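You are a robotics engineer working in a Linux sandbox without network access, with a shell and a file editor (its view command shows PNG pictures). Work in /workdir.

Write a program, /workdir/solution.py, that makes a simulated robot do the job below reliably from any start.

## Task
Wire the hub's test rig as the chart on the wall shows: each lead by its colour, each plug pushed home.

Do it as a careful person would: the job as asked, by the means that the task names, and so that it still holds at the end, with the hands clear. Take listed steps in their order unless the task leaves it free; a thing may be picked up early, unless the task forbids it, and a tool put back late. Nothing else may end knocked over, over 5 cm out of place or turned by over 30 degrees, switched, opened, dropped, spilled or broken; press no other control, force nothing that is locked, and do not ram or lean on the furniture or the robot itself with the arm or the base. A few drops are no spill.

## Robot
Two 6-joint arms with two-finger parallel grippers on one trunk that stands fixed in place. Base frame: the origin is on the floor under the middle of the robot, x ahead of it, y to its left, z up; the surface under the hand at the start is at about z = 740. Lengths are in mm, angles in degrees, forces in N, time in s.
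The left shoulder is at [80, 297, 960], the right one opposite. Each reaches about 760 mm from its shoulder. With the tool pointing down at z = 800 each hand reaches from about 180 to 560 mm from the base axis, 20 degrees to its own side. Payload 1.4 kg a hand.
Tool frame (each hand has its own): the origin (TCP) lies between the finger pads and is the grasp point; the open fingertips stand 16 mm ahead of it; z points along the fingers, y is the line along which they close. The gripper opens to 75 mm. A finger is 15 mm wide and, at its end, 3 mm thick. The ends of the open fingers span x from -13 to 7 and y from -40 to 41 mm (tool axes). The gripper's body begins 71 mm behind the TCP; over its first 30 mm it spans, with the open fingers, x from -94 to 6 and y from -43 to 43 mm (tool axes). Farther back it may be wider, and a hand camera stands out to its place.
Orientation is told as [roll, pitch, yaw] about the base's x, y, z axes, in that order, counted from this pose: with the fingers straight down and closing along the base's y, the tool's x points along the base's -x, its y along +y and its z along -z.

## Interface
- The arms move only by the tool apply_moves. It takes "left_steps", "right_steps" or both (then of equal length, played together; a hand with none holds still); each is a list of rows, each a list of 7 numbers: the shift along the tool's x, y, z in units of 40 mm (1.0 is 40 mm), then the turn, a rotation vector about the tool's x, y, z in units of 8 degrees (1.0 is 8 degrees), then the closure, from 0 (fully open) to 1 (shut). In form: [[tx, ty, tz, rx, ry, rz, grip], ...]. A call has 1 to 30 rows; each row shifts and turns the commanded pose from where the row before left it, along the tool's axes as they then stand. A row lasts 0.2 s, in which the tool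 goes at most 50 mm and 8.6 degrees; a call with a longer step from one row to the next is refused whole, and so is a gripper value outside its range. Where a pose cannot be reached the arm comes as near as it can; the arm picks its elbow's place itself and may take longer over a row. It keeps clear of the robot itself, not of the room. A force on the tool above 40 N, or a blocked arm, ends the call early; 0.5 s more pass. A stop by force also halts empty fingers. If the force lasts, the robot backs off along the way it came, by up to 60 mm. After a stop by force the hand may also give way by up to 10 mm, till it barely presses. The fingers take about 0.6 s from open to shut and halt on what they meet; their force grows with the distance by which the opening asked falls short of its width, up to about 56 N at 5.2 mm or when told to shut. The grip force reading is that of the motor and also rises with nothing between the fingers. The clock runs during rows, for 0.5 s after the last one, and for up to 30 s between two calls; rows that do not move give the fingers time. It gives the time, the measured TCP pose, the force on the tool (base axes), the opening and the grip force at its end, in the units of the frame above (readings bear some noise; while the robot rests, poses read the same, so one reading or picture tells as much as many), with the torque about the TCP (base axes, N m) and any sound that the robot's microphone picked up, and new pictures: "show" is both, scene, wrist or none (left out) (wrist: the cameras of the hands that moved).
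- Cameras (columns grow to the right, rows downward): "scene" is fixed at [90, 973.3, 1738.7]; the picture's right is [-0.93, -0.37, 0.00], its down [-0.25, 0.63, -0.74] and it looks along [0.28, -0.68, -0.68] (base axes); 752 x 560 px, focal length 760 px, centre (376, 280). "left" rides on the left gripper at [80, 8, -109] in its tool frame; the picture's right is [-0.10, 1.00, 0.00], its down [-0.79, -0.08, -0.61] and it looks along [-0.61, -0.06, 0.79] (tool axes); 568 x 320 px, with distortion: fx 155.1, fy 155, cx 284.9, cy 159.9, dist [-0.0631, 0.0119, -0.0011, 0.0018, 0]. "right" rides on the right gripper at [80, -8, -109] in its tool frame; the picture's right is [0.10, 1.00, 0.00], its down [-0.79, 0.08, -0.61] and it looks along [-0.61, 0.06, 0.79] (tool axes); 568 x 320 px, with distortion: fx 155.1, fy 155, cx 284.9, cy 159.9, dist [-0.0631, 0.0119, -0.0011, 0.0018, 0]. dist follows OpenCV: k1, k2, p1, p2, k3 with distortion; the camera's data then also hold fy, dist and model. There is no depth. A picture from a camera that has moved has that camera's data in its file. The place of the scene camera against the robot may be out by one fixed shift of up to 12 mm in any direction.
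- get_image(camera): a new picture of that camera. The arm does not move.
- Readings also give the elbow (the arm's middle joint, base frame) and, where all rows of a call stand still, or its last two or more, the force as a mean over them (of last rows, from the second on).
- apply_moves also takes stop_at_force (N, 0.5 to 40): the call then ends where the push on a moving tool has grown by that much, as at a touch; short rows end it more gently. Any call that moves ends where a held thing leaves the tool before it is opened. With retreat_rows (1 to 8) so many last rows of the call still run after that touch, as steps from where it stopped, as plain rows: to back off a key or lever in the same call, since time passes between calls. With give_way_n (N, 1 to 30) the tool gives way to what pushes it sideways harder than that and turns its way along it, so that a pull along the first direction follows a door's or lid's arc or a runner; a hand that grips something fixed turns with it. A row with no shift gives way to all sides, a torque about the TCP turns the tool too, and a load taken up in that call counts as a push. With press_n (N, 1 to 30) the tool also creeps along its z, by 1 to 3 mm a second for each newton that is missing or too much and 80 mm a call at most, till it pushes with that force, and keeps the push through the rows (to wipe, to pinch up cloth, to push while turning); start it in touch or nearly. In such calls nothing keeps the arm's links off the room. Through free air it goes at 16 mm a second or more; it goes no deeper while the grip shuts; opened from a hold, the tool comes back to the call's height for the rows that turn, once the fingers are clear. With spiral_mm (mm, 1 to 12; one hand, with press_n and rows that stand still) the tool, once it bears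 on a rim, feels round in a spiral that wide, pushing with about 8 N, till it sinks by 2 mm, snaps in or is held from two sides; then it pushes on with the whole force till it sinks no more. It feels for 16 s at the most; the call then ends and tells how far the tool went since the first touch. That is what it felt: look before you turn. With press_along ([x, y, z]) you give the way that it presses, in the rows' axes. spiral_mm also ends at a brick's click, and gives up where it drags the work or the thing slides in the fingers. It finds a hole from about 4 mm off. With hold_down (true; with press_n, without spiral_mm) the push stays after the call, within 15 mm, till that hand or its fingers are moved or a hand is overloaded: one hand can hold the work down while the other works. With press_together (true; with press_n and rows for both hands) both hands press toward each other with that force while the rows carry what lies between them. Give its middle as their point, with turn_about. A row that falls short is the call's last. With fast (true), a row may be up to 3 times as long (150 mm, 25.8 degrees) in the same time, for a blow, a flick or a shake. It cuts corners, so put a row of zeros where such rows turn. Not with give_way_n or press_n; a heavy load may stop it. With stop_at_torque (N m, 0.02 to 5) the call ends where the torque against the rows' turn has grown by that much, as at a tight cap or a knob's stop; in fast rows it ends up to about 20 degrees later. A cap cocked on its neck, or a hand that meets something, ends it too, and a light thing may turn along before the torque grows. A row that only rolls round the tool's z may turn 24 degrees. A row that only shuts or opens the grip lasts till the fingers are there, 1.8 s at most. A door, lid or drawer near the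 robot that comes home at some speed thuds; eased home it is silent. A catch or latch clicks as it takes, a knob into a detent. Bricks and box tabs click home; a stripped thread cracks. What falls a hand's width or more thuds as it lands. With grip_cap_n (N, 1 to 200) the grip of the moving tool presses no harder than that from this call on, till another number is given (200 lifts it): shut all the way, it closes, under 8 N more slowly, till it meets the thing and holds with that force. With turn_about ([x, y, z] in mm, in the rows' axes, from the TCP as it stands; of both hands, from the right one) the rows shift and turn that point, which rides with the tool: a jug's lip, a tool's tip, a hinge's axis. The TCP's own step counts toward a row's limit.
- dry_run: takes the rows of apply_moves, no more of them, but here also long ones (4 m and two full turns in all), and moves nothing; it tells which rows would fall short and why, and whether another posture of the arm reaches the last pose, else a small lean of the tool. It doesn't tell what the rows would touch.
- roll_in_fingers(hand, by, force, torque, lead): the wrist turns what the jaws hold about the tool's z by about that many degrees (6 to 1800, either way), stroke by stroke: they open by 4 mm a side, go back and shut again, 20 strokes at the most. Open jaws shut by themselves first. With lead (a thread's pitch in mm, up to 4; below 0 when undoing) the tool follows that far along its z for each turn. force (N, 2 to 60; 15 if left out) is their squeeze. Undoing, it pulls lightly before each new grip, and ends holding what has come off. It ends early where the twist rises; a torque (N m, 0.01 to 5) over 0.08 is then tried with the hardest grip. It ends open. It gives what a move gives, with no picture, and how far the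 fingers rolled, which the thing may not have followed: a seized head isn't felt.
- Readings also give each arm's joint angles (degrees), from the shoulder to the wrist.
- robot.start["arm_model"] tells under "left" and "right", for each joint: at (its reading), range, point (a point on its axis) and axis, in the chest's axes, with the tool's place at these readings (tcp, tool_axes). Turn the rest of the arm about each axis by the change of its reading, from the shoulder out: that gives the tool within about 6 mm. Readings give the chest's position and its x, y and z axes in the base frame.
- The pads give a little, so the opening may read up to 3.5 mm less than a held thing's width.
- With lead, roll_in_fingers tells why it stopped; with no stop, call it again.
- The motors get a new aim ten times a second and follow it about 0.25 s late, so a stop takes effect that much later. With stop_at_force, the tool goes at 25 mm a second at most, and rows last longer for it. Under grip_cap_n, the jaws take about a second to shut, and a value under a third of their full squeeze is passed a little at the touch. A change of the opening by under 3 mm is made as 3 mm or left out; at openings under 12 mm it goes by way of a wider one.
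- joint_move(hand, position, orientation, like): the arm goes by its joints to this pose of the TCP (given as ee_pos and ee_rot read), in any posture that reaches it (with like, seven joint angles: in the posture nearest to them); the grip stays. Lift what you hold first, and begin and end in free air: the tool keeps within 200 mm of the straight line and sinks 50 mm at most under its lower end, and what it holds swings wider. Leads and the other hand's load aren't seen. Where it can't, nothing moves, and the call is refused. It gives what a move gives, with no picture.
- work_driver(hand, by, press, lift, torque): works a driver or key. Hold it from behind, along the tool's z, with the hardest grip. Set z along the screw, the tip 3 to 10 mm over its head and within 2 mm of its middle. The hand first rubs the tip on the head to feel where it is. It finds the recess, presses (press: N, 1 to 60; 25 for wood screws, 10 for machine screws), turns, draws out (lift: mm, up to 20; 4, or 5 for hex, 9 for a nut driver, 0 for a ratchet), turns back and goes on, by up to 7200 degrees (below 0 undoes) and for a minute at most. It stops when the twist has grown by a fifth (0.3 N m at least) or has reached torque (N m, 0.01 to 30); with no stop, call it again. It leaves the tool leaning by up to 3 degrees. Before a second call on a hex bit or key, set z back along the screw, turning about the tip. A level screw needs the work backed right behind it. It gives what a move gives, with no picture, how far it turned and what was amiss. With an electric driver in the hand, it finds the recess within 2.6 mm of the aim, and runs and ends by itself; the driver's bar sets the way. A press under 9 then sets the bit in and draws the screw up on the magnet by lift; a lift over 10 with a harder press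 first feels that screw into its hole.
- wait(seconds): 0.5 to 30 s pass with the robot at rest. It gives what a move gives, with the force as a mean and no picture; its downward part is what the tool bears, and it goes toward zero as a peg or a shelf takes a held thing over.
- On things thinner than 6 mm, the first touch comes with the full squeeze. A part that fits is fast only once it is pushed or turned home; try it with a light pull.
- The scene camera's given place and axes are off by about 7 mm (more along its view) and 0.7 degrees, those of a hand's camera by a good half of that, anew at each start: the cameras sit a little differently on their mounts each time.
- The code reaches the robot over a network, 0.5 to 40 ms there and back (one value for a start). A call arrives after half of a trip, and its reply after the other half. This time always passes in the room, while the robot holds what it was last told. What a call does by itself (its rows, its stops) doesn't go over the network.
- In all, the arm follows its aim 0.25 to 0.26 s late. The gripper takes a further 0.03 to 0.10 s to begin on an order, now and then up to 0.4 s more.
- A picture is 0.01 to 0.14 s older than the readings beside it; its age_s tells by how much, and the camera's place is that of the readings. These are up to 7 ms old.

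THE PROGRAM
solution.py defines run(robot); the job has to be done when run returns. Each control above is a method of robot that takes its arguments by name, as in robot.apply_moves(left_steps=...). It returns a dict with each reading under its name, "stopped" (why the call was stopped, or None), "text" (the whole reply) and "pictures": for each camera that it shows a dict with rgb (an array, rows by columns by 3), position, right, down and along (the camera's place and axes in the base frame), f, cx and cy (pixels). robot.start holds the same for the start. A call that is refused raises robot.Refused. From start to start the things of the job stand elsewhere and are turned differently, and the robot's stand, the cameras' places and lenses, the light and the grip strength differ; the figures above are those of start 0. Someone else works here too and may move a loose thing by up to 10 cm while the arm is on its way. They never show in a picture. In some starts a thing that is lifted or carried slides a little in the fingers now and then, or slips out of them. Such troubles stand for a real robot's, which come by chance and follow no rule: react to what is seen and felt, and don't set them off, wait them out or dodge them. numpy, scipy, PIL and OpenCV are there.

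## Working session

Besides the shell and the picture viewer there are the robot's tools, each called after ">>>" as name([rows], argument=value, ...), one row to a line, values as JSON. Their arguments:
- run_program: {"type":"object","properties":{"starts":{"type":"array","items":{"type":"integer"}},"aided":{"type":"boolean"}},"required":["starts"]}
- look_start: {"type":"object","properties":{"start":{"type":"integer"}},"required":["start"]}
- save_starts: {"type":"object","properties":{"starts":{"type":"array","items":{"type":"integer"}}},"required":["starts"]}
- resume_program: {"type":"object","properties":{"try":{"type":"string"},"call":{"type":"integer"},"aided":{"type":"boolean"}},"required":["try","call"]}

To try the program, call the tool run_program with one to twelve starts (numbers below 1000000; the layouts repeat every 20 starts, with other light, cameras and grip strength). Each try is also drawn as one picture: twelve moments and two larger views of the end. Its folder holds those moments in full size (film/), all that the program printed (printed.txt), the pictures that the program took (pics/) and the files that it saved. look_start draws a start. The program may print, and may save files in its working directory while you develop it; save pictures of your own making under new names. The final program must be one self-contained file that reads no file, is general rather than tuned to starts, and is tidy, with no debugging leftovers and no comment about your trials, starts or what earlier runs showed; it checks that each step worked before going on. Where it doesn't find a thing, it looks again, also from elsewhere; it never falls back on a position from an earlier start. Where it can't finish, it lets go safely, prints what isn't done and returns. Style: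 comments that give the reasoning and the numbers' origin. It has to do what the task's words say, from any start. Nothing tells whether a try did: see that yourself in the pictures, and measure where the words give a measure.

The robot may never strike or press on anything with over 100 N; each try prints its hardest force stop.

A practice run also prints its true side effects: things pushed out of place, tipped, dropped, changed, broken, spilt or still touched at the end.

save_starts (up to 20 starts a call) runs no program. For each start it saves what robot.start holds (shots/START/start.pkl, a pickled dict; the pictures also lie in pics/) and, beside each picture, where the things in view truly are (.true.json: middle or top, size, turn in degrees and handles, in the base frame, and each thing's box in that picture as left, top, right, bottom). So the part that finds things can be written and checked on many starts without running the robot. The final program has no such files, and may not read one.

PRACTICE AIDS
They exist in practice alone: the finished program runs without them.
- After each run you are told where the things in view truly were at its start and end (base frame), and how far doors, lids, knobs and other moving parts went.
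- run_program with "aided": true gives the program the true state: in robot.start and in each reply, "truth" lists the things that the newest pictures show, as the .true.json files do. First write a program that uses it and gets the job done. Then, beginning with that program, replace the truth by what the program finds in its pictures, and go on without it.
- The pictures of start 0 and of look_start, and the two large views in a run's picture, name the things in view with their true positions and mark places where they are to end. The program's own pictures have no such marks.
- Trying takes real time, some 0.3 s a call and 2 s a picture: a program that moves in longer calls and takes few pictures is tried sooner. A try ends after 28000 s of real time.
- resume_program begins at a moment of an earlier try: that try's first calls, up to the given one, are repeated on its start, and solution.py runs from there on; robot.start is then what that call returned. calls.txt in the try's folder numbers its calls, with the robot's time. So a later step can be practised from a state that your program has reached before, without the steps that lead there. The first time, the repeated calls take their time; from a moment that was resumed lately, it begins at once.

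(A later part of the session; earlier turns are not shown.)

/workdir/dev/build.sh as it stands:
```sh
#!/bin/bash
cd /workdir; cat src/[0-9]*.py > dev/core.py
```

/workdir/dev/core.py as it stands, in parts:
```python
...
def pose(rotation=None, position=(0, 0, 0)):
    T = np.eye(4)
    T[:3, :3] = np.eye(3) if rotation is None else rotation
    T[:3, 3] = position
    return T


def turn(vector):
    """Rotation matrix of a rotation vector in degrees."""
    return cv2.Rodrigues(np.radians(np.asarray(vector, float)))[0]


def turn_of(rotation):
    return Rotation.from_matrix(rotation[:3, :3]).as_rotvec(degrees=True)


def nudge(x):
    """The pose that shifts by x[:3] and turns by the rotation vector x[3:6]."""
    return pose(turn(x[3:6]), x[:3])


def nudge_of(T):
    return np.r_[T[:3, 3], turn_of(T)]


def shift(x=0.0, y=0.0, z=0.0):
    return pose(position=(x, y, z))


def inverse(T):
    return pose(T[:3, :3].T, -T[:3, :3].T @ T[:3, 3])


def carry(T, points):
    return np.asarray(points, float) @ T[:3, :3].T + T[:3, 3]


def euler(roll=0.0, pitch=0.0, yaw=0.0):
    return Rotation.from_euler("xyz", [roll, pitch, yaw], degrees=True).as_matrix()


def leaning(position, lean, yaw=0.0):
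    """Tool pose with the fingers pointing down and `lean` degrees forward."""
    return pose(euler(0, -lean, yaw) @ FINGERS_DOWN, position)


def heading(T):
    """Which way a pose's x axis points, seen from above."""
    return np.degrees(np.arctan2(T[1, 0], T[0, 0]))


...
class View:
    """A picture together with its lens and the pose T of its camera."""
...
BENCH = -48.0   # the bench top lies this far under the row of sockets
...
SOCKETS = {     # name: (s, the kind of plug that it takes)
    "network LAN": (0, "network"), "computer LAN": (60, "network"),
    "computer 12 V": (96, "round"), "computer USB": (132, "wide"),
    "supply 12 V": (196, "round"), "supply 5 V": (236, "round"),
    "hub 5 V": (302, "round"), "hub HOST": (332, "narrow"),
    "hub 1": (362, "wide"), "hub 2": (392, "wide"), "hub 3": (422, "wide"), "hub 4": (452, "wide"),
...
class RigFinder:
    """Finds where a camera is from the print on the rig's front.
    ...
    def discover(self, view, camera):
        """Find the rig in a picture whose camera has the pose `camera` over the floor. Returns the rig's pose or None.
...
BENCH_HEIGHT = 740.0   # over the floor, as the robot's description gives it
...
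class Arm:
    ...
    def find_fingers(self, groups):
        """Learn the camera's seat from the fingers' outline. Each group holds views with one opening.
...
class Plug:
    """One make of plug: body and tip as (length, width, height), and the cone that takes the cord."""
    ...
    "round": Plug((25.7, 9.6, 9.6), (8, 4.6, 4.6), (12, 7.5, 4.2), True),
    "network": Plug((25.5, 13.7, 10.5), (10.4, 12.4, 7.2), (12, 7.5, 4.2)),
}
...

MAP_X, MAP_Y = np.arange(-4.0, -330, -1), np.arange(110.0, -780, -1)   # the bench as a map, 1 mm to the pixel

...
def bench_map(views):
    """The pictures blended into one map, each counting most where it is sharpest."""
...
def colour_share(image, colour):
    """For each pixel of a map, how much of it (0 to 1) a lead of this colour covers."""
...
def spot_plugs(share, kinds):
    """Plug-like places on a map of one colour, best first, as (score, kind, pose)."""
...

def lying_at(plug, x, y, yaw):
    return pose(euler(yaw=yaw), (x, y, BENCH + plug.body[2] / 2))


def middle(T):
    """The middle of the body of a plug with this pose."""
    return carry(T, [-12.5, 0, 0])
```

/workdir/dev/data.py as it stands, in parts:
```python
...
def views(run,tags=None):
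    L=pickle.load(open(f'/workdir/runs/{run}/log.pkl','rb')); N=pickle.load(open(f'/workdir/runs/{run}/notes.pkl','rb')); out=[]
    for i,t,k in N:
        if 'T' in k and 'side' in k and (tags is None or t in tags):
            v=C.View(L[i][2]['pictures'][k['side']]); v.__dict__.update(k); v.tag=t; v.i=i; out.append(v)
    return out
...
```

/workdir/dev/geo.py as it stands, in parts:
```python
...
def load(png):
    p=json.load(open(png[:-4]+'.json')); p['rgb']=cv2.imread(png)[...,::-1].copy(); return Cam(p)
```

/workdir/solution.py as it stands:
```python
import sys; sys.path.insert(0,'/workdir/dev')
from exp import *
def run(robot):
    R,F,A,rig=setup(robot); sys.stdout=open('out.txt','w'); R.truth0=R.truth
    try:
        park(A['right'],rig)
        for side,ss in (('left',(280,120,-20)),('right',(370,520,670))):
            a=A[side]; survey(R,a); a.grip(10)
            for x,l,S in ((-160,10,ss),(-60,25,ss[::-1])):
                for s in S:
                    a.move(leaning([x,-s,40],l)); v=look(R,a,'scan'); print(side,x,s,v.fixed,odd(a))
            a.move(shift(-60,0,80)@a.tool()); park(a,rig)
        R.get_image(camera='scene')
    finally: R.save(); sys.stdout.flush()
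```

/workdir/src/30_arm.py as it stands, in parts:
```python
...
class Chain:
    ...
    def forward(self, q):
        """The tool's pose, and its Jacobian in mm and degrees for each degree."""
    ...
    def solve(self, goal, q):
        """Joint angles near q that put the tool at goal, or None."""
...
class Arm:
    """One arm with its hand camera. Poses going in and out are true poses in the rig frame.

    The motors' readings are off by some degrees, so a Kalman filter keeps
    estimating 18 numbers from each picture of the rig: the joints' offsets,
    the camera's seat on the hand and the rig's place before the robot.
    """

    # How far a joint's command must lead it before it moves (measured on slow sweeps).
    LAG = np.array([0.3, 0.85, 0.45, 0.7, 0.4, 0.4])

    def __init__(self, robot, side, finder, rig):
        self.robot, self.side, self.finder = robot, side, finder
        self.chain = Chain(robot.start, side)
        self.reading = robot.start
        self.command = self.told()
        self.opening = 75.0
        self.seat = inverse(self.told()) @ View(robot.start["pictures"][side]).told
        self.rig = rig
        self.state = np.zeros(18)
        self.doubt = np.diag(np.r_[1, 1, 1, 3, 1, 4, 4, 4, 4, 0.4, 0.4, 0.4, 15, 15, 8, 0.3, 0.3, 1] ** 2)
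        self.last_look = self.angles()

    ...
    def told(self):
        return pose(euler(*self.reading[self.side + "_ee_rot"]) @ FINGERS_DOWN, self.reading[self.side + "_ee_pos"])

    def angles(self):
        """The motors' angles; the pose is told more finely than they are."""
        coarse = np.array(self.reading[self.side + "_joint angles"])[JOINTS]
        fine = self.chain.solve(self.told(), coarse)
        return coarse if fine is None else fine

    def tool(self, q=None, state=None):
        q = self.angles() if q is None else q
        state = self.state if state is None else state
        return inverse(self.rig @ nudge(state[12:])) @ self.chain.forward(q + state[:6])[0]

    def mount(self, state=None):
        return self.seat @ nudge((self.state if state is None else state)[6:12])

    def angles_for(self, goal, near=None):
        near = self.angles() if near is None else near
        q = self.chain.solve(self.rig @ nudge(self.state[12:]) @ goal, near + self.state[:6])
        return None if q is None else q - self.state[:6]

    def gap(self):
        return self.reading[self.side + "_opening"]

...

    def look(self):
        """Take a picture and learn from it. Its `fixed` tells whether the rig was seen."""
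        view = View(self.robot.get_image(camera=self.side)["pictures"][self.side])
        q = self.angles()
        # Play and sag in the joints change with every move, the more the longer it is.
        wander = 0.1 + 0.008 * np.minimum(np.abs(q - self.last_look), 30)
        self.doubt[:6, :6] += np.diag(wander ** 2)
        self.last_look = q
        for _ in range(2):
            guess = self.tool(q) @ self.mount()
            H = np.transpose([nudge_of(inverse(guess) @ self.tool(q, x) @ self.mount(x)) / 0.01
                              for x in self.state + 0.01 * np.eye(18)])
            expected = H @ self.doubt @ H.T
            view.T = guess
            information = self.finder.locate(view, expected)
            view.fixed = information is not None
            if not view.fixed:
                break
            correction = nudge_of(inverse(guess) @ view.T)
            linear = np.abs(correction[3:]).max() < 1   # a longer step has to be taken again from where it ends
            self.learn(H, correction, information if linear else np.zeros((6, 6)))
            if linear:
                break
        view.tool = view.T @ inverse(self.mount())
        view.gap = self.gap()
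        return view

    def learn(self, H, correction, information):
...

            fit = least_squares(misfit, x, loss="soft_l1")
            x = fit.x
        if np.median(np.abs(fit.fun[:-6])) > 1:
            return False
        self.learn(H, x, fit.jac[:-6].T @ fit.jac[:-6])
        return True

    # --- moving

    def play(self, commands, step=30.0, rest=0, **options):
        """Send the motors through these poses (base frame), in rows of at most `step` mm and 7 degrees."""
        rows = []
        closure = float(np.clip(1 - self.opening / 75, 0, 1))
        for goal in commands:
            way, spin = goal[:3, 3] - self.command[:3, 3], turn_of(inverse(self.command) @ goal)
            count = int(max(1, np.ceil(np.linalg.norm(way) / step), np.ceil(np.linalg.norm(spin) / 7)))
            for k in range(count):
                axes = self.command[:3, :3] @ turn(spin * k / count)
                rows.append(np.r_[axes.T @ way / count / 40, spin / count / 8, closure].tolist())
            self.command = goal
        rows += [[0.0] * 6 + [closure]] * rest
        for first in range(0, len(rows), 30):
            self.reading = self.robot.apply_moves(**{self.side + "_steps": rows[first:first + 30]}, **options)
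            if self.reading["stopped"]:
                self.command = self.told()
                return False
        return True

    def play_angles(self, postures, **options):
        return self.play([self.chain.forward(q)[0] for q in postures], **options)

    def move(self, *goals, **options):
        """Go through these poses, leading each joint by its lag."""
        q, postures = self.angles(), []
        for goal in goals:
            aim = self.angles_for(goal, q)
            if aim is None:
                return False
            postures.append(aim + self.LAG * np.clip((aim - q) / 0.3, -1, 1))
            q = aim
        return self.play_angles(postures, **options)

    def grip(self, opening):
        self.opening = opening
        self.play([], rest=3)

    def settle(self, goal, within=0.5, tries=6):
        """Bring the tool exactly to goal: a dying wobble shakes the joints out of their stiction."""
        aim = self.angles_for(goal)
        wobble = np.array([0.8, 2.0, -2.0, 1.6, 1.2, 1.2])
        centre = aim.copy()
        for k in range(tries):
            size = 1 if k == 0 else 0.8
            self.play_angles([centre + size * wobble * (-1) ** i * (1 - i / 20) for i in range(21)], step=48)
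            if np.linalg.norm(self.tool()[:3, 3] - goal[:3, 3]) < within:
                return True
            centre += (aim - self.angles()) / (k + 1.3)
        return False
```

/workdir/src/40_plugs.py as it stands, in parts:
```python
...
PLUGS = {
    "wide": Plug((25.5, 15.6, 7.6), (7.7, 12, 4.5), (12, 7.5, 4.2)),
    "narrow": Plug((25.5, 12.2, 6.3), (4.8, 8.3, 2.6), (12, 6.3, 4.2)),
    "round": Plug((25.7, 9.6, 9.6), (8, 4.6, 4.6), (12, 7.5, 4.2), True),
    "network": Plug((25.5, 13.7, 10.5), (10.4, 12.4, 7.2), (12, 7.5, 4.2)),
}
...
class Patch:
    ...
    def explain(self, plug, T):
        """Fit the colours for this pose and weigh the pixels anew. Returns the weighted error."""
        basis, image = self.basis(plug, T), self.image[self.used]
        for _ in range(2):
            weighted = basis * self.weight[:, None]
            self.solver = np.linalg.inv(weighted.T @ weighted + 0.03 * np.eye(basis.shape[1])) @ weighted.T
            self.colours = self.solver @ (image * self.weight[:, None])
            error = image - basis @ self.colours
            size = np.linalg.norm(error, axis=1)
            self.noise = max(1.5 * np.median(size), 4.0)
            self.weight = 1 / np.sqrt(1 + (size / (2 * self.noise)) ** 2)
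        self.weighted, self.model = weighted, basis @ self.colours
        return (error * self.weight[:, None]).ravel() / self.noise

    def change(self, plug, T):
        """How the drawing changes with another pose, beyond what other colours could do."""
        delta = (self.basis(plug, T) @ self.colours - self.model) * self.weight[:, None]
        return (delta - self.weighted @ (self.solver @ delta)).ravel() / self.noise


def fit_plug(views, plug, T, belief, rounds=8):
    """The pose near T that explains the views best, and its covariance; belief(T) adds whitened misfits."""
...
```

```bash
cd /workdir; python3 - <<'E'
import re
s=open('src/30_arm.py').read()
s=s[:s.index("    # --- moving")]
s=s.replace('''    LAG = np.array([0.3, 0.85, 0.45, 0.7, 0.4, 0.4])
''','''    LAG = np.array([0.3, 0.85, 0.45, 0.7, 0.4, 0.4])
    # The joints are springs: 80 and, in the wrist, 10 N m to the radian (from force readings against their lag).
    STIFFNESS = np.array([80e3, 80e3, 80e3, 10e3, 10e3, 10e3])
    WRIST_PITCH = np.eye(6)[3]
''')
s=s.replace('''    def angles_for(self, goal, near=None):
        near = self.angles() if near is None else near
        q = self.chain.solve(self.rig @ nudge(self.state[12:]) @ goal, near + self.state[:6])
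        return None if q is None else q - self.state[:6]
''','''    def rig_pose(self):
        return self.rig @ nudge(self.state[12:])

    def angles_for(self, goal, near=None):
        near = self.angles() if near is None else near
        q = self.chain.solve(self.rig_pose() @ goal, near + self.state[:6])
        return None if q is None else q - self.state[:6]

    def reaches(self, *goals):
        """Whether the arm takes all these poses with room to spare, in its joints and from the robot's stand."""
        for goal in goals:
            q = self.angles_for(goal, self.chain.zero * [0, 1, 1, 1, 1, 0])
            if q is None or np.any(q < self.chain.limits[:, 0] + 5) or np.any(q > self.chain.limits[:, 1] - 5):
                return False
            # Dry runs show the stand to bar the camera within 190 and the fingers within 230 mm.
            places = carry(self.rig_pose() @ goal, [self.seat[:3, 3], (0, 0, 0)])
            if np.any((places[:, 0] < (197, 237)) & (places[:, 2] < 880)):
                return False
        return True

    def rates(self, q, point):
        """How a point of the tool moves with each joint, in mm to the degree."""
        here = carry(self.tool(q), point)
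        return np.transpose([(carry(self.tool(q + 0.01 * e), point) - here) / 0.01 for e in np.eye(6)])

    def lead(self, q, point, force):
        """How far each joint's command must lead it to press with this force at a point of the tool."""
        return np.degrees(np.degrees(self.rates(q, point).T @ np.array(force, float)) / self.STIFFNESS)
''')
s+='''    # --- moving

    def play(self, commands, step=40.0, rest=0, **options):
        """Send the motors through these poses (base frame), in rows of at most `step` mm and 8 degrees."""
        rows = []
        closure = float(np.clip(1 - self.opening / 75, 0, 1))
        for goal in commands:
            way, spin = goal[:3, 3] - self.command[:3, 3], turn_of(inverse(self.command) @ goal)
            count = int(max(1, np.ceil(np.linalg.norm(way) / step), np.ceil(np.linalg.norm(spin) / 8)))
            for k in range(count):
                axes = self.command[:3, :3] @ turn(spin * k / count)
                rows.append(np.r_[axes.T @ way / count / 40, spin / count / 8, closure].tolist())
            self.command = goal
        rows += [[0.0] * 6 + [closure]] * rest
        for first in range(0, len(rows), 30):
            self.reading = self.robot.apply_moves(**{self.side + "_steps": rows[first:first + 30]}, **options)
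            self.heard += self.reading.get("heard", "")
            if self.reading["stopped"] or "out of reach" in self.reading["text"]:
                log("halt", self.side, odd(self.reading))   #DBG
                self.regain()
                return False
        return True

    def regain(self):
        """After a halt the commanded pose is unknown; a joint move to where the tool stands sets it anew."""
        self.command = self.told()
        try:
            self.reading = self.robot.joint_move(hand=self.side, position=self.reading[self.side + "_ee_pos"],
                                                 orientation=self.reading[self.side + "_ee_rot"],
                                                 like=self.reading[self.side + "_joint angles"])
        except self.robot.Refused as refusal:
            print("The %s arm goes on from its measured pose: %s" % (self.side, refusal))

    def play_angles(self, postures, **options):
        return self.play([self.chain.forward(q)[0] for q in postures], **options)

    def move(self, *goals, **options):
        """Go through these poses, leading each joint by its lag."""
        q, postures = self.angles(), []
        for goal in goals:
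            aim = self.angles_for(goal, self.chain.zero * [0, 1, 1, 1, 1, 0])
            if aim is None:
                return False
            if abs(aim[5] - q[5]) > 90:   # the shorter way round might run into the wrist's stop
                halfway = pose(self.tool((q + aim) / 2)[:3, :3], (self.tool(q)[:3, 3] + goal[:3, 3]) / 2)
                postures += [p for p in [self.angles_for(halfway, (q + aim) / 2)] if p is not None]
            postures.append(aim + self.LAG * np.clip((aim - q) / 0.3, -1, 1))
            q = aim
        return self.play_angles(postures, **options)

    def travel(self, goal, height=45.0, **options):
        """Go to a pose by way of a height that clears the plugs and their cords."""
        here = self.tool()
        over = [shift(z=height - T[2, 3]) @ T for T in (here, goal) if T[2, 3] < height - 5]
        return self.move(*over, goal, **options)

    def grip(self, opening):
        self.opening = opening
        self.play([], rest=3)

    def wobble(self, centre, size=1.0):
        """A dying wobble about a posture shakes the joints out of their stiction, so they end close to it."""
        swing = size * np.array([0.8, 2.0, -2.0, 1.6, 1.2, 1.2])
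        return self.play_angles([centre + swing * (-1) ** i * (1 - i / 20) for i in range(21)], step=48)

    def settle(self, goal, within, tries):
        aim = self.angles_for(goal)
        centre = aim.copy()
        for k in range(tries):
            self.wobble(centre, 0.8 if k else 1.0)
            if np.linalg.norm(self.tool()[:3, 3] - goal[:3, 3]) < within:
                break
            centre += (aim - self.angles()) / (k + 1.3)

'''
s=s.replace("        self.opening = 75.0\n","        self.opening = 75.0\n        self.heard = \"\"\n")
s=s.replace('''        view.gap = self.gap()
        return view''','''        view.gap = self.gap()
        note(self, view, tag)   #DBG
        return view''').replace("    def look(self):","    def look(self, tag=''):")
open('src/30_arm.py','w').write(s)

s=open('src/40_plugs.py').read()
s=s.replace('''            error = image - basis @ self.colours
            size = np.linalg.norm(error, axis=1)
            self.noise = max(1.5 * np.median(size), 4.0)
            self.weight = 1 / np.sqrt(1 + (size / (2 * self.noise)) ** 2)
        self.weighted, self.model = weighted, basis @ self.colours
        return (error * self.weight[:, None]).ravel() / self.noise''','''            error = image - basis @ self.colours
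            # Hue is far steadier than brightness, so each mix of the colours counts by its own scatter.
            felt = error * self.weight[:, None]
            self.scatter = felt.T @ felt / (self.weight ** 2).sum() + np.eye(3)
            self.whiten = np.linalg.inv(np.linalg.cholesky(4 * self.scatter)).T.astype(np.float32)
            self.weight = 1 / np.sqrt(1 + ((error @ self.whiten) ** 2).sum(1) / 3)
        self.weighted, self.model = weighted, basis @ self.colours
        return (error * self.weight[:, None] @ self.whiten).ravel()''')
s=s.replace("return (delta - self.weighted @ (self.solver @ delta)).ravel() / self.noise","return ((delta - self.weighted @ (self.solver @ delta)) @ self.whiten).ravel()")
open('src/40_plugs.py','w').write(s)
E
cat > src/05_debug.py <<'E'
import sys; sys.path.insert(0,'/workdir/dev')   #DBG
from dbg import log, note, odd, record, truth   #DBG
E
cat > dev/dbg.py <<'E'
import pickle, numpy as np, time
np.set_printoptions(precision=2,suppress=True,linewidth=200)
R=None; out=None
def fmt(x):
    if isinstance(x,(float,np.floating)): return '%.2f'%x
    if isinstance(x,(list,tuple)): return '('+' '.join(map(fmt,x))+')'
    return str(x)
def log(*a):
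    if out: print(R.n,*map(fmt,a),file=out,flush=True)
def odd(r): return [l for l in r['text'].split('\n') if not l.startswith(('left_','right_','chest','time','left j','right j','stops so'))]
def dump(x): pickle.dump(x,R.f); R.f.flush()
def note(a,v,tag):
    dump(dict(n=R.n,tag=tag,side=a.side,T=v.T,tool=v.tool,fixed=v.fixed,marks=getattr(v,'landmarks',0),state=a.state.copy(),gap=v.gap,mount=a.mount(),rig=a.rig_pose(),q=a.angles(),truth=R.truth))
def truth(word):
    return [(t['name'].split()[1],t['centre'],t['yaw']+90,t.get('tilt')) for t in (R.truth or []) if word in t['name'] and 'plug' in t['name']]
class Recorder:
    def __init__(s,robot):
        s._r=robot; s.start=robot.start; s.Refused=robot.Refused; s.n=0; s.truth=robot.start.get('truth'); s.f=open('notes.pkl','wb')
    def __getattr__(s,name):
        def f(**kw):
            s.n+=1; r=getattr(s._r,name)(**kw)
            if r.get('truth'): s.truth=r['truth']
            return r
        return f
def record(robot):
    global R,out
    R=Recorder(robot); out=open('out.txt','w'); return R
E
dev/build.sh; cd dev; python3 - <<'E'
from data import *
import time
# whitening check on scan views against truth
import glob
for run in ('014_start1','014_start7'):
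    V=views(run,['scan']); m,w=C.bench_map(V)
    N=pickle.load(open(f'../runs/{run}/notes.pkl','rb'))
    for col,kinds in (('grey',['wide','narrow']),('green',['wide','narrow']),('orange',['network']),('white',['round']),('black',['round'])):
        sh=C.colour_share(m,col); sh[:,835:]=0
        for sc,k,T in C.spot_plugs(sh,kinds)[:2]:
            W=sorted(V,key=lambda v:np.linalg.norm(v.T[:3,3]-T[:3,3]))[:3]
            for kk in kinds:
                pl=C.PLUGS[kk]; t=time.time()
                bel=lambda X:np.r_[(X[:2,3]-T[:2,3])/10,(X[2,3]-C.BENCH-pl.body[2]/2)/.1,X[2,0]/np.radians(.3),X[2,1]/np.radians(.3),(C.heading(C.inverse(T)@X))/10]
                X,cov,P=C.fit_plug(W,pl,C.lying_at(pl,T[0,3],T[1,3],C.heading(T)),bel,12)
                print(col,k,kk,'%.2f'%sc,C.nudge_of(T)[[0,1,5]],C.nudge_of(X)[[0,1,5]],np.sqrt(cov.diagonal())[[0,1,5]],'%.2f'%np.mean([np.linalg.slogdet(p.scatter)[1] for p in P]),'%.1f'%(time.time()-t))
E
```

```text
grey narrow wide 0.83 [ -56.67 -185.75   26.5 ] [ -55.75 -187.     25.47] [0.16 0.15 0.45] 5.48 0.1
grey narrow narrow 0.83 [ -56.67 -185.75   26.5 ] [ -54.33 -186.45   24.65] [0.22 0.21 0.53] 6.00 0.2
grey narrow wide 0.78 [ -38.17 -221.42   25.33] [ -38.66 -222.95   24.96] [0.29 0.29 0.72] 5.87 0.3
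grey narrow narrow 0.78 [ -38.17 -221.42   25.33] [ -36.88 -222.67   23.72] [0.22 0.21 0.54] 5.19 0.1
green wide wide 0.97 [ -98.69 -385.16    6.5 ] [-100.12 -385.31    6.83] [0.06 0.06 0.15] 7.99 0.2
green wide narrow 0.97 [ -98.69 -385.16    6.5 ] [ -99.78 -385.23    7.08] [0.09 0.09 0.23] 9.20 0.3
green narrow wide 0.96 [-100. -426.    0.] [-102.11 -423.45    3.9 ] [0.08 0.08 0.22] 9.41 0.4
green narrow narrow 0.96 [-100. -426.    0.] [-101.14 -425.12    1.7 ] [0.07 0.07 0.18] 8.32 0.3
orange network network 0.90 [-144.92 -135.2   -40.  ] [-147.09 -132.46  -38.16] [0.05 0.05 0.21] 7.46 0.2
orange network network 0.87 [-170.92 -164.53  -38.83] [-171.73 -164.    -38.05] [0.14 0.11 0.27] 8.77 0.1
white round round 0.98 [ -76.52 -350.84  -12.33] [ -77.03 -350.88  -12.64] [0.12 0.09 0.23] 5.96 0.1
white round round 0.98 [ -72.19 -315.5    -7.67] [ -71.98 -315.1    -7.28] [0.14 0.1  0.26] 5.89 0.2
black round round 0.97 [-168.59  -56.94  -17.67] [-169.54  -56.56  -18.55] [0.26 0.19 0.48] 6.33 0.1
black round round 0.96 [-158.59  -18.28  -17.67] [-157.66  -17.97  -18.09] [0.36 0.21 0.48] 5.88 0.1
grey narrow wide 0.72 [ -99.02 -227.66   12.33] [ -98.79 -228.7    12.  ] [0.1  0.11 0.31] 6.05 0.3
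grey narrow narrow 0.72 [ -99.02 -227.66   12.33] [ -97.47 -229.43   10.63] [0.09 0.1  0.25] 5.55 0.3
grey wide wide 0.53 [-111.09 -187.22   15.33] [-110.3  -191.58    8.86] [0.09 0.08 0.27] 5.25 0.3
grey wide narrow 0.53 [-111.09 -187.22   15.33] [-109.84 -189.7    10.31] [0.13 0.12 0.37] 5.82 0.3
green narrow wide 0.96 [-106.52 -404.17   -8.83] [-107.52 -401.58   -3.17] [0.07 0.07 0.2 ] 9.95 0.5
green narrow narrow 0.96 [-106.52 -404.17   -8.83] [-107.08 -403.14   -5.45] [0.06 0.06 0.14] 8.61 0.3
green wide wide 0.95 [-101.19 -363.67   -5.33] [-102.32 -363.8    -6.03] [0.05 0.06 0.13] 8.43 0.4
green wide narrow 0.95 [-101.19 -363.67   -5.33] [-102.24 -363.31   -5.55] [0.07 0.09 0.19] 9.68 0.3
orange network network 0.85 [-157.19 -144.17  -11.17] [-158.98 -144.28  -11.2 ] [0.16 0.11 0.3 ] 9.16 0.1
orange network network 0.84 [-140.02 -108.17  -11.17] [-140.68 -107.     -8.35] [0.03 0.05 0.2 ] 8.06 0.3
white round round 1.00 [-125.34 -322.75  -26.5 ] [-125.53 -322.09  -25.79] [0.07 0.04 0.16] 5.63 0.2
white round round 0.99 [-112.17 -289.08  -28.83] [-111.83 -289.04  -28.97] [0.09 0.06 0.17] 5.70 0.1
black round round 0.99 [-143.67  -31.25   27.67] [-144.85  -31.34   26.5 ] [0.13 0.13 0.6 ] 6.00 0.2
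black round round 0.99 [-163.01    2.08   27.67] [-164.62    2.38   28.19] [0.24 0.17 0.47] 5.74 0.1
```

```bash
cd /workdir; python3 - <<'E'
s=open('src/40_plugs.py').read()
s=s.replace('"network": Plug((25.5, 13.7, 10.5)','"network": Plug((25.5, 13.7, 11.4)')
s+='''def lying_at(plug, x, y, yaw):
    return pose(euler(yaw=yaw), (x, y, BENCH + plug.body[2] / 2))


def middle(T):
    """The middle of the body of a plug with this pose."""
    return carry(T, [-12.5, 0, 0])


def fit_lying(views, plug, T):
    """The pose of a plug that lies flat on the bench near T, and how much of the views it leaves unexplained."""
    start = lying_at(plug, T[0, 3], T[1, 3], heading(T))
    T, _, patches = fit_plug(views, plug, start, near(start, (10, 10, 0.1, 0.3, 0.3, 10)), 12)
    rest = np.mean([np.linalg.slogdet(p.scatter)[1] for p in patches]) if patches else np.inf
    return lying_at(plug, T[0, 3], T[1, 3], heading(T)), rest


'''
open('src/40_plugs.py','w').write(s)
s=open('src/45_bench.py').read()
s=s[:s.index("def lying_at")]
s=s.replace("MAP_X, MAP_Y = np.arange(-4.0, -330, -1), np.arange(110.0, -780, -1)","MAP_X, MAP_Y = np.arange(-4.0, -330, -1), np.arange(62.0, -728, -1)")
open('src/45_bench.py','w').write(s)
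E
cat > src/50_hand.py <<'E'
# ------------------------------------------------------------ handling a plug

LEAN = 40.0         # leaning so far, the gripper's body clears the tall boxes and its camera the bench
FACE = -2.0         # where a tip that misses its socket comes to rest
GAPS = {"wide": 14.7, "narrow": 11.2, "round": 8.4, "network": 12.8}   # the opening read in a full grip


def grasp_of(plug, lean=LEAN):
    """The tool's pose in the frame of a lying plug: fingertips on the bench, beside the middle of its body."""
    sin, cos = np.sin(np.radians(lean)), np.cos(np.radians(lean))
    return leaning([-14.7 - 16 * sin, 0, 16 * cos + 6.2 * sin - plug.body[2] / 2], lean)


def from_hand(view):
    """The same picture with its camera's pose in the tool frame."""
    seen = copy.copy(view)
    seen.T, seen.tool = inverse(view.tool) @ view.T, np.eye(4)
    return seen


class Hand(Arm):
    """An arm that can take a plug from the bench and push it into a socket."""

    def take(self, kind, T):
        plug = PLUGS[kind]
        grasp = grasp_of(plug)
        self.opening = plug.body[1] + 14
        self.travel(T @ shift(z=25) @ grasp)
        self.look('above')
        self.settle(T @ shift(z=8) @ grasp, 1.2, 2)
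        for depth in (2, 5, 8):
            self.move(T @ shift(z=-depth) @ grasp)
            view = self.look('down')
            high = (view.tool[2, 3] - (T @ grasp)[2, 3])
            log('down', depth, nudge_of(inverse(T) @ view.tool @ inverse(grasp)), self.force())   #DBG
            if high < 0.8:
                break
        self.grip(0)
        view = self.look('shut')
        held = inverse(view.tool) @ T
        log('shut', self.gap(), nudge_of(grasp @ held))   #DBG
        if abs(self.gap() - GAPS[kind]) > 0.7:
            self.grip(plug.body[1] + 14)
            self.move(shift(z=30) @ self.tool())
            return None
        held = inverse(grasp) @ pose(euler(*turn_of(grasp @ held)[:2] * [0, 1]), (grasp @ held)[:3, 3] * [1, 0, 1] + [0, 0.3, 0])
        self.move(shift(z=25) @ self.tool())
        view = self.look('lift')
        held, _, _ = fit_plug([from_hand(view)], plug, held, near(held, [0.05, 0.5, 0.05, 0.5, 0.05, 0.5]))
        free, _, _ = fit_plug([from_hand(view)], plug, held, near(held, [3, 0.5, 2, 0.5, 3, 1]))   #DBG
        log('held', nudge_of(grasp @ held), 'free', nudge_of(grasp @ free), self.gap())   #DBG
        return held

    def landing(self, q, tip, x):
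        """The posture in which a swing of the wrist alone brings the tip to the plane x, and where it meets it."""
        for _ in range(3):
            q = q + self.WRIST_PITCH * (x - carry(self.tool(q), tip)[0]) / self.rates(q, tip)[0, 3]
        return q, carry(self.tool(q), tip)

    def aim(self, tip, target):
        """Stand 9 mm off, so that the wrist's swing will land the tool at `target`."""
        spot = carry(target, tip)
        trim = np.zeros(6)
        self.move(self.tool(self.landing(self.angles_for(target), tip, spot[0] - 9)[0]))
        self.look('standoff')
        for k in range(9):
            stance = self.landing(self.angles_for(target), tip, spot[0] - 9)[0]
            self.wobble(stance + trim, 0.8 if k else 1.0)
            miss = self.landing(self.angles(), tip, spot[0])[1] - spot
            good = np.linalg.norm(miss) < 0.35 + 0.06 * k
            log('wobble', miss, self.angles() - stance)   #DBG
            if good or k == 0:
                self.look('aim')
                miss = self.landing(self.angles(), tip, spot[0])[1] - spot
                log('seen', miss)   #DBG
                if np.linalg.norm(miss) < 0.45 + 0.06 * k:
                    break
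            trim += (stance - self.angles()) / (k + 1.5) if k < 8 else 0
        return trim

    def plug_in(self, kind, held, socket):
        plug = PLUGS[kind]
        mouth = shift(y=-SOCKETS[socket][0])
        tip = carry(held, [plug.tip[0], 0, 0])
        self.travel(mouth @ shift(-plug.tip[0] - 22) @ inverse(held), 45)
        self.look('far')

        def where(tag):
            view = self.look(tag)
            place = nudge_of(inverse(mouth) @ view.tool @ held @ shift(plug.tip[0]))
            log(tag, place, 'F', self.force(), self.gap(), self.heard)   #DBG
            return place[:3]

        for dy, dz in ((0, 0), (0, 1.2), (0, -1.2), (1.2, 0), (-1.2, 0), (0, 2.4), (0, -2.4)):
            log('TRY', socket, kind, dy, dz)   #DBG
            target = mouth @ shift(FACE + 0.3 - plug.tip[0], dy, dz) @ inverse(held)
            trim = self.aim(tip, target)
            start = self.angles()
            touch = self.landing(start, tip, FACE)[0]
            self.heard = ""
            swing = self.chain.solve(self.command, start) + touch - start
            self.play_angles([swing + self.WRIST_PITCH * self.lead(touch, tip, (3, 0, 0))], step=4, rest=1)
            first = where('3N')
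            touch = self.angles()
            self.play_angles([touch + trim + self.lead(touch, tip, (10, 0, 0))], step=8, rest=2)
            second = where('10N')
            if second[0] - first[0] > 0.6 or second[0] > 0:
                for force in (22, 28):
                    q = self.angles_for(shift(3) @ self.tool()) + trim
                    top = q + self.lead(q, tip, (force, 0, 0))
                    self.play_angles([top] * 5 + [q + self.lead(q, tip, (4, 0, 0))], step=14)
                    where('%dN' % force)
                    if "snap" in self.heard:
                        break
            if "snap" in self.heard:
                self.play_angles([self.angles() + trim], step=10, rest=1)
                where('rest')
                self.grip(plug.body[1] + 9)
                self.move(shift(-10, 0, 12) @ self.tool(), shift(-30, 0, 45) @ self.tool())
                return True
            q = self.angles()
            self.play_angles([q + trim + self.lead(q, tip, (-3, 0, 0))], step=10)
            self.move(shift(-10) @ target)
        self.move(shift(-70, 0, -40) @ self.tool())
        self.grip(plug.body[1] + 14)
        self.move(shift(z=40) @ self.tool())
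        return False


E
cat > src/60_job.py <<'E'
# -------------------------------------------------------------------- the job

CHART = {"orange": ("network LAN", "computer LAN"), "black": ("computer 12 V", "supply 12 V"),
         "grey": ("computer USB", "hub HOST"), "white": ("supply 5 V", "hub 5 V"),
         "green": ("hub 2", "tester A"), "red": ("hub 1", "tester C"),
         "purple": ("hub 4", "tester B"), "blue": ("hub 3", "tester D")}


class Job:
    def __init__(self, robot):
        self.robot, finder = robot, RigFinder()
        scene = View(robot.start["pictures"]["scene"])
        rig = finder.discover(scene, scene.told)
        rig = shift(rig[0, 3], rig[1, 3], BENCH_HEIGHT - BENCH)
        self.left, self.right = (Hand(robot, side, finder, rig) for side in ("left", "right"))
        self.active = self.right
        self.done = set()

    def park(self, hand):
        side = 1 if hand is self.left else -1
        hand.travel(inverse(hand.rig_pose()) @ leaning([300, side * 480, 1000], 10, side * 30), 90)

    def use(self, hand):
        if hand is not self.active:
            self.park(self.active)
            self.active = hand
        return hand

    def survey(self, hand):
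        places = (200, 330, 100, 20) if hand is self.left else (400, 300, 520, 620)
        poses = [leaning([x, -s, z], lean, yaw) for s, x, z, lean, yaw in
                 zip(places, (-140, -110, -110, -140), (120, 80, 130, 70), (25, 35, 15, 35), (0, -15, 10, 0))]
        groups = []
        for opening, goals in ((75, poses), (20, poses[2::-1])):
            hand.grip(opening)
            groups.append([])
            for goal in goals:
                hand.move(goal)
                groups[-1].append(hand.look('survey'))
        hand.find_fingers(groups)

    def scan(self, hand, places):
        views = []
        hand.opening = 10
        for x, s, lean in places:
            goal = leaning([x, -s, 40], lean)
            for _ in range(20):
                if hand.reaches(goal):
                    break
                goal = shift(y=20 if hand is self.left else -20) @ goal
            hand.travel(goal)
            views.append(hand.look('scan'))
        return views

    def spot(self, views, colour):
        kinds = sorted({SOCKETS[name][1] for name in CHART[colour]})
        return [s for s in spot_plugs(colour_share(bench_map(views)[0], colour), kinds) if s[0] > 0.5]

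    def work(self):
        views = []
        for hand, places in ((self.left, (280, 120, -20)), (self.right, (370, 520, 670))):
            self.survey(self.use(hand))
            views += self.scan(hand, [(-160, s, 10) for s in places] + [(-60, s, 25) for s in places[::-1]])
        known = {colour: sorted(self.spot(views, colour)[:2], key=lambda s: -s[2][1, 3]) for colour in CHART}
        for colour in list(CHART)[::-1]:
            ends = list(zip(CHART[colour], known[colour]))
            log('LEAD', colour, [nudge_of(e[1][2])[[0, 1, 5]] for e in ends])   #DBG
            for socket, (_, _, T) in sorted(ends, key=lambda e: abs(SOCKETS[e[0]][0] + e[1][2][1, 3])):
                kind, s = SOCKETS[socket][1], SOCKETS[socket][0]
                plug = PLUGS[kind]
                hand = self.use(self.left if self.left.rig[1, 3] - (s - T[1, 3]) / 2 > 0 else self.right)
                views = self.scan(hand, [(-160, -T[1, 3] - 60, 10), (-160, -T[1, 3] + 60, 10), (-60, -T[1, 3] + 60, 25), (-60, -T[1, 3] - 60, 25)])
                spots = self.spot(views, colour)[:2 - len(self.done & set(CHART[colour]))]
                log('PLUG', socket, hand.side, [(s[0], nudge_of(s[2])[[0, 1, 5]]) for s in spots], truth(colour))   #DBG
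                if not spots:
                    continue
                T = min(spots, key=lambda s: np.linalg.norm(s[2][:3, 3] - T[:3, 3]))[2]
                views = []
                for side in (40, -40):
                    goal = leaning([min(T[0, 3] + 50, -50), T[1, 3] + side, 20], 25)
                    if hand.reaches(goal):
                        hand.move(goal)
                        views.append(hand.look('hover'))
                if not views:
                    log('NOVIEW')   #DBG
                    continue
                T, rest = fit_lying(views, plug, T)
                log('fit', nudge_of(T)[[0, 1, 5]], rest)   #DBG
                if not hand.reaches(T @ grasp_of(plug), shift(y=-s) @ grasp_of(plug)) or abs(heading(T)) > 100:
                    log('UNREACHABLE')   #DBG
                    continue
                held = hand.take(kind, T)
                if held is not None and hand.plug_in(kind, held, socket):
                    self.done.add(socket)
                    log('DONE', socket)   #DBG
        self.park(self.active)


def run(robot):
    robot = record(robot)   #DBG
    job = Job(robot)
    job.work()
    print(len(job.done))
E
sed -i '1i import copy\n' src/10_geometry.py
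cat > dev/build.sh <<'E'
#!/bin/bash
cd /workdir; cat src/[0-9]*.py > dev/core.py; cp dev/core.py solution.py
E
dev/build.sh; python3 -c "import solution"
```

```text
(no output)
```

>>> run_program(starts=[1,3,4,7], aided=true)

```text
start 1: the program ran to its end; ended at 1545 s after 874 calls; force stops 1, the hardest at 40 N; side effects: none; picture: runs/015_start1/film.png
truly, at the start (base frame, mm): black test lead middle [274.0, 283.0, 742.0]; black round plug middle [370.0, 273.0, 745.0], turned -108.0 degrees; black round plug middle [358.0, 235.0, 745.0], turned -108.0 degrees; orange test lead middle [297.0, 204.0, 742.0]; orange network plug middle [384.0, 162.0, 746.0], turned -128.0 degrees; orange network plug middle [360.0, 130.0, 746.0], turned -128.0 degrees; grey test lead middle [384.0, 30.0, 742.0]; grey wide plug middle [473.0, 94.0, 744.0], turned -65.0 degrees; grey narrow plug middle [491.0, 58.0, 743.0], turned -66.0 degrees; white test lead middle [360.0, -29.0, 744.0]; white round plug middle [455.0, -26.0, 745.0], turned -97.0 degrees; white round plug middle [451.0, -61.0, 745.0], turned -103.0 degrees; green test lead middle [318.0, -121.0, 742.0]; green wide plug middle [427.0, -100.0, 744.0], turned -84.0 degrees; green narrow plug middle [425.0, -139.0, 743.0], turned -89.0 degrees; red test lead middle [334.0, -180.0, 742.0]
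truly, at the end (base frame, mm): black test lead middle [451.0, 258.0, 757.0]; black round plug middle [527.0, 191.0, 789.0], turned -90.0 degrees; black round plug middle [363.0, 202.0, 745.0], turned 147.0 degrees; orange test lead middle [438.0, 247.0, 755.0]; orange network plug middle [401.0, 157.0, 746.0], turned 153.0 degrees; orange network plug middle [529.0, 227.0, 788.0], turned -90.0 degrees; grey test lead middle [431.0, 57.0, 780.0]; grey wide plug middle [527.0, 155.0, 788.0], turned -90.0 degrees; grey narrow plug middle [526.0, -44.0, 788.0], turned -92.0 degrees; white test lead middle [399.0, 48.0, 754.0]; white round plug middle [475.0, -13.0, 745.0], turned -131.0 degrees; white round plug middle [445.0, 40.0, 745.0], turned -28.0 degrees; green test lead middle [426.0, -176.0, 767.0]; green wide plug middle [528.0, -105.0, 788.0], turned -90.0 degrees; green narrow plug middle [526.0, -246.0, 788.0], turned -90.0 degrees; red test lead middle [438.0, -206.0, 771.0]
11

start 3: the program ran to its end; ended at 2502 s after 1314 calls; force stops 4, the hardest at 40 N; side effects: none; picture: runs/015_start3/film.png
truly, at the start (base frame, mm): black test lead middle [372.0, 305.0, 742.0]; black round plug middle [464.0, 335.0, 745.0], turned -84.0 degrees; black round plug middle [468.0, 295.0, 745.0], turned -84.0 degrees; orange test lead middle [331.0, 177.0, 743.0]; orange network plug middle [423.0, 209.0, 746.0], turned -83.0 degrees; orange network plug middle [429.0, 170.0, 746.0], turned -83.0 degrees; grey test lead middle [303.0, 139.0, 743.0]; grey wide plug middle [405.0, 117.0, 744.0], turned -118.0 degrees; grey narrow plug middle [402.0, 85.0, 743.0], turned -108.0 degrees; white test lead middle [354.0, 6.0,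 742.0]; white round plug middle [445.0, 36.0, 745.0], turned -84.0 degrees; white round plug middle [449.0, -4.0, 745.0], turned -84.0 degrees; green test lead middle [319.0, -51.0, 742.0]; green wide plug middle [427.0, -38.0, 744.0], turned -94.0 degrees; green narrow plug middle [427.0, -79.0, 743.0], turned -97.0 degrees; red test lead middle [314.0, -107.0, 742.0]
truly, at the end (base frame, mm): black test lead middle [470.0, 296.0, 757.0]; black round plug middle [527.0, 242.0, 787.0], turned -92.0 degrees; black round plug middle [445.0, 231.0, 751.0], turned 173.0 degrees; orange test lead middle [402.0, 198.0, 744.0]; orange network plug middle [373.0, 294.0, 746.0], turned 6.0 degrees; orange network plug middle [461.0, 276.0, 753.0], turned -62.0 degrees; grey test lead middle [456.0, 179.0, 751.0]; grey wide plug middle [526.0, 208.0, 786.0], turned -100.0 degrees; grey narrow plug middle [507.0, 29.0, 743.0], turned -128.0 degrees; white test lead middle [434.0, 60.0, 758.0]; white round plug middle [523.0, 56.0, 745.0], turned -115.0 degrees; white round plug middle [526.0, 36.0, 788.0], turned -91.0 degrees; green test lead middle [426.0, -120.0, 766.0]; green wide plug middle [528.0, -55.0, 788.0], turned -90.0 degrees; green narrow plug middle [526.0, -196.0, 788.0], turned -90.0 degrees; red test lead middle [407.0, -124.0, 756.0]
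9

start 4: the program ran to its end; ended at 1481 s after 896 calls; force stops 3, the hardest at 40 N; side effects: none; picture: runs/015_start4/film.png
truly, at the start (base frame, mm): black test lead middle [325.0, 337.0, 742.0]; black round plug middle [418.0, 361.0, 745.0], turned -88.0 degrees; black round plug middle [419.0, 321.0, 745.0], turned -88.0 degrees; orange test lead middle [273.0, 168.0, 744.0]; orange network plug middle [354.0, 223.0, 746.0], turned -65.0 degrees; orange network plug middle [369.0, 186.0, 746.0], turned -68.0 degrees; grey test lead middle [318.0, 139.0, 742.0]; grey wide plug middle [428.0, 136.0, 744.0], turned -102.0 degrees; grey narrow plug middle [418.0, 97.0, 743.0], turned -101.0 degrees; white test lead middle [336.0, 40.0, 742.0]; white round plug middle [432.0, 50.0, 745.0], turned -96.0 degrees; white round plug middle [427.0, 11.0, 745.0], turned -96.0 degrees; green test lead middle [332.0, -56.0, 742.0]; green wide plug middle [440.0, -31.0, 744.0], turned -88.0 degrees; green narrow plug middle [440.0, -71.0, 743.0], turned -88.0 degrees; red test lead middle [386.0, -162.0, 742.0]
truly, at the end (base frame, mm): black test lead middle [460.0, 175.0, 771.0]; black round plug middle [527.0, 241.0, 788.0], turned -89.0 degrees; orange test lead middle [441.0, 300.0, 754.0]; orange network plug middle [404.0, 219.0, 746.0], turned 139.0 degrees; orange network plug middle [528.0, 277.0, 788.0], turned -90.0 degrees; grey test lead middle [318.0, 138.0, 742.0]; grey wide plug middle [426.0, 128.0, 744.0], turned -109.0 degrees; grey narrow plug middle [418.0, 96.0, 743.0], turned -98.0 degrees; white test lead middle [437.0, 67.0, 768.0]; white round plug middle [528.0, 101.0, 788.0], turned -90.0 degrees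; white round plug middle [528.0, 35.0, 788.0], turned -90.0 degrees; green test lead middle [377.0, -98.0, 745.0]; green wide plug middle [482.0, -80.0, 746.0], turned -84.0 degrees; green narrow plug middle [486.0, -105.0, 743.0], turned -87.0 degrees; red test lead middle [441.0, -148.0, 765.0]; red wide plug middle [525.0, -26.0, 786.0], turned -86.0 degrees
11

start 7: the program ran to its end; ended at 2172 s after 1189 calls; force stops 1, the hardest at 40 N; side effects: none; picture: runs/015_start7/film.png
truly, at the start (base frame, mm): black test lead middle [291.0, 172.0, 743.0]; black round plug middle [364.0, 233.0, 745.0], turned -62.0 degrees; black round plug middle [384.0, 199.0, 745.0], turned -62.0 degrees; orange test lead middle [287.0, 135.0, 743.0]; orange network plug middle [388.0, 132.0, 746.0], turned -98.0 degrees; orange network plug middle [370.0, 95.0, 746.0], turned -101.0 degrees; grey test lead middle [318.0, 0.0, 745.0]; grey wide plug middle [417.0, 43.0, 744.0], turned -81.0 degrees; grey narrow plug middle [429.0, 5.0, 744.0], turned -80.0 degrees; white test lead middle [327.0, -18.0, 743.0]; white round plug middle [417.0, -45.0, 745.0], turned -119.0 degrees; white round plug middle [403.0, -79.0, 745.0], turned -116.0 degrees; green test lead middle [315.0, -133.0, 742.0]; green wide plug middle [425.0, -125.0, 744.0], turned -97.0 degrees; green narrow plug middle [419.0, -165.0, 743.0], turned -97.0 degrees; red test lead middle [390.0, -209.0, 742.0]
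truly, at the end (base frame, mm): black test lead middle [439.0, 84.0, 769.0]; black round plug middle [527.0, 141.0, 788.0], turned -88.0 degrees; black round plug middle [436.0, 30.0, 750.0], turned 67.0 degrees; orange test lead middle [355.0, 167.0, 756.0]; orange network plug middle [407.0, 87.0, 748.0], turned 126.0 degrees; orange network plug middle [378.0, 75.0, 747.0], turned -147.0 degrees; grey test lead middle [351.0, -59.0, 743.0]; grey wide plug middle [426.0, 48.0, 744.0], turned -24.0 degrees; grey narrow plug middle [452.0, -98.0, 744.0], turned -88.0 degrees; white test lead middle [437.0, -32.0, 767.0]; white round plug middle [527.0, 1.0, 788.0], turned -89.0 degrees; white round plug middle [527.0, -65.0, 788.0], turned -88.0 degrees; green test lead middle [423.0, -232.0, 772.0]; green wide plug middle [526.0, -158.0, 788.0], turned -79.0 degrees; green narrow plug middle [526.0, -296.0, 789.0], turned -90.0 degrees; red test lead middle [440.0, -254.0, 765.0]
9
```

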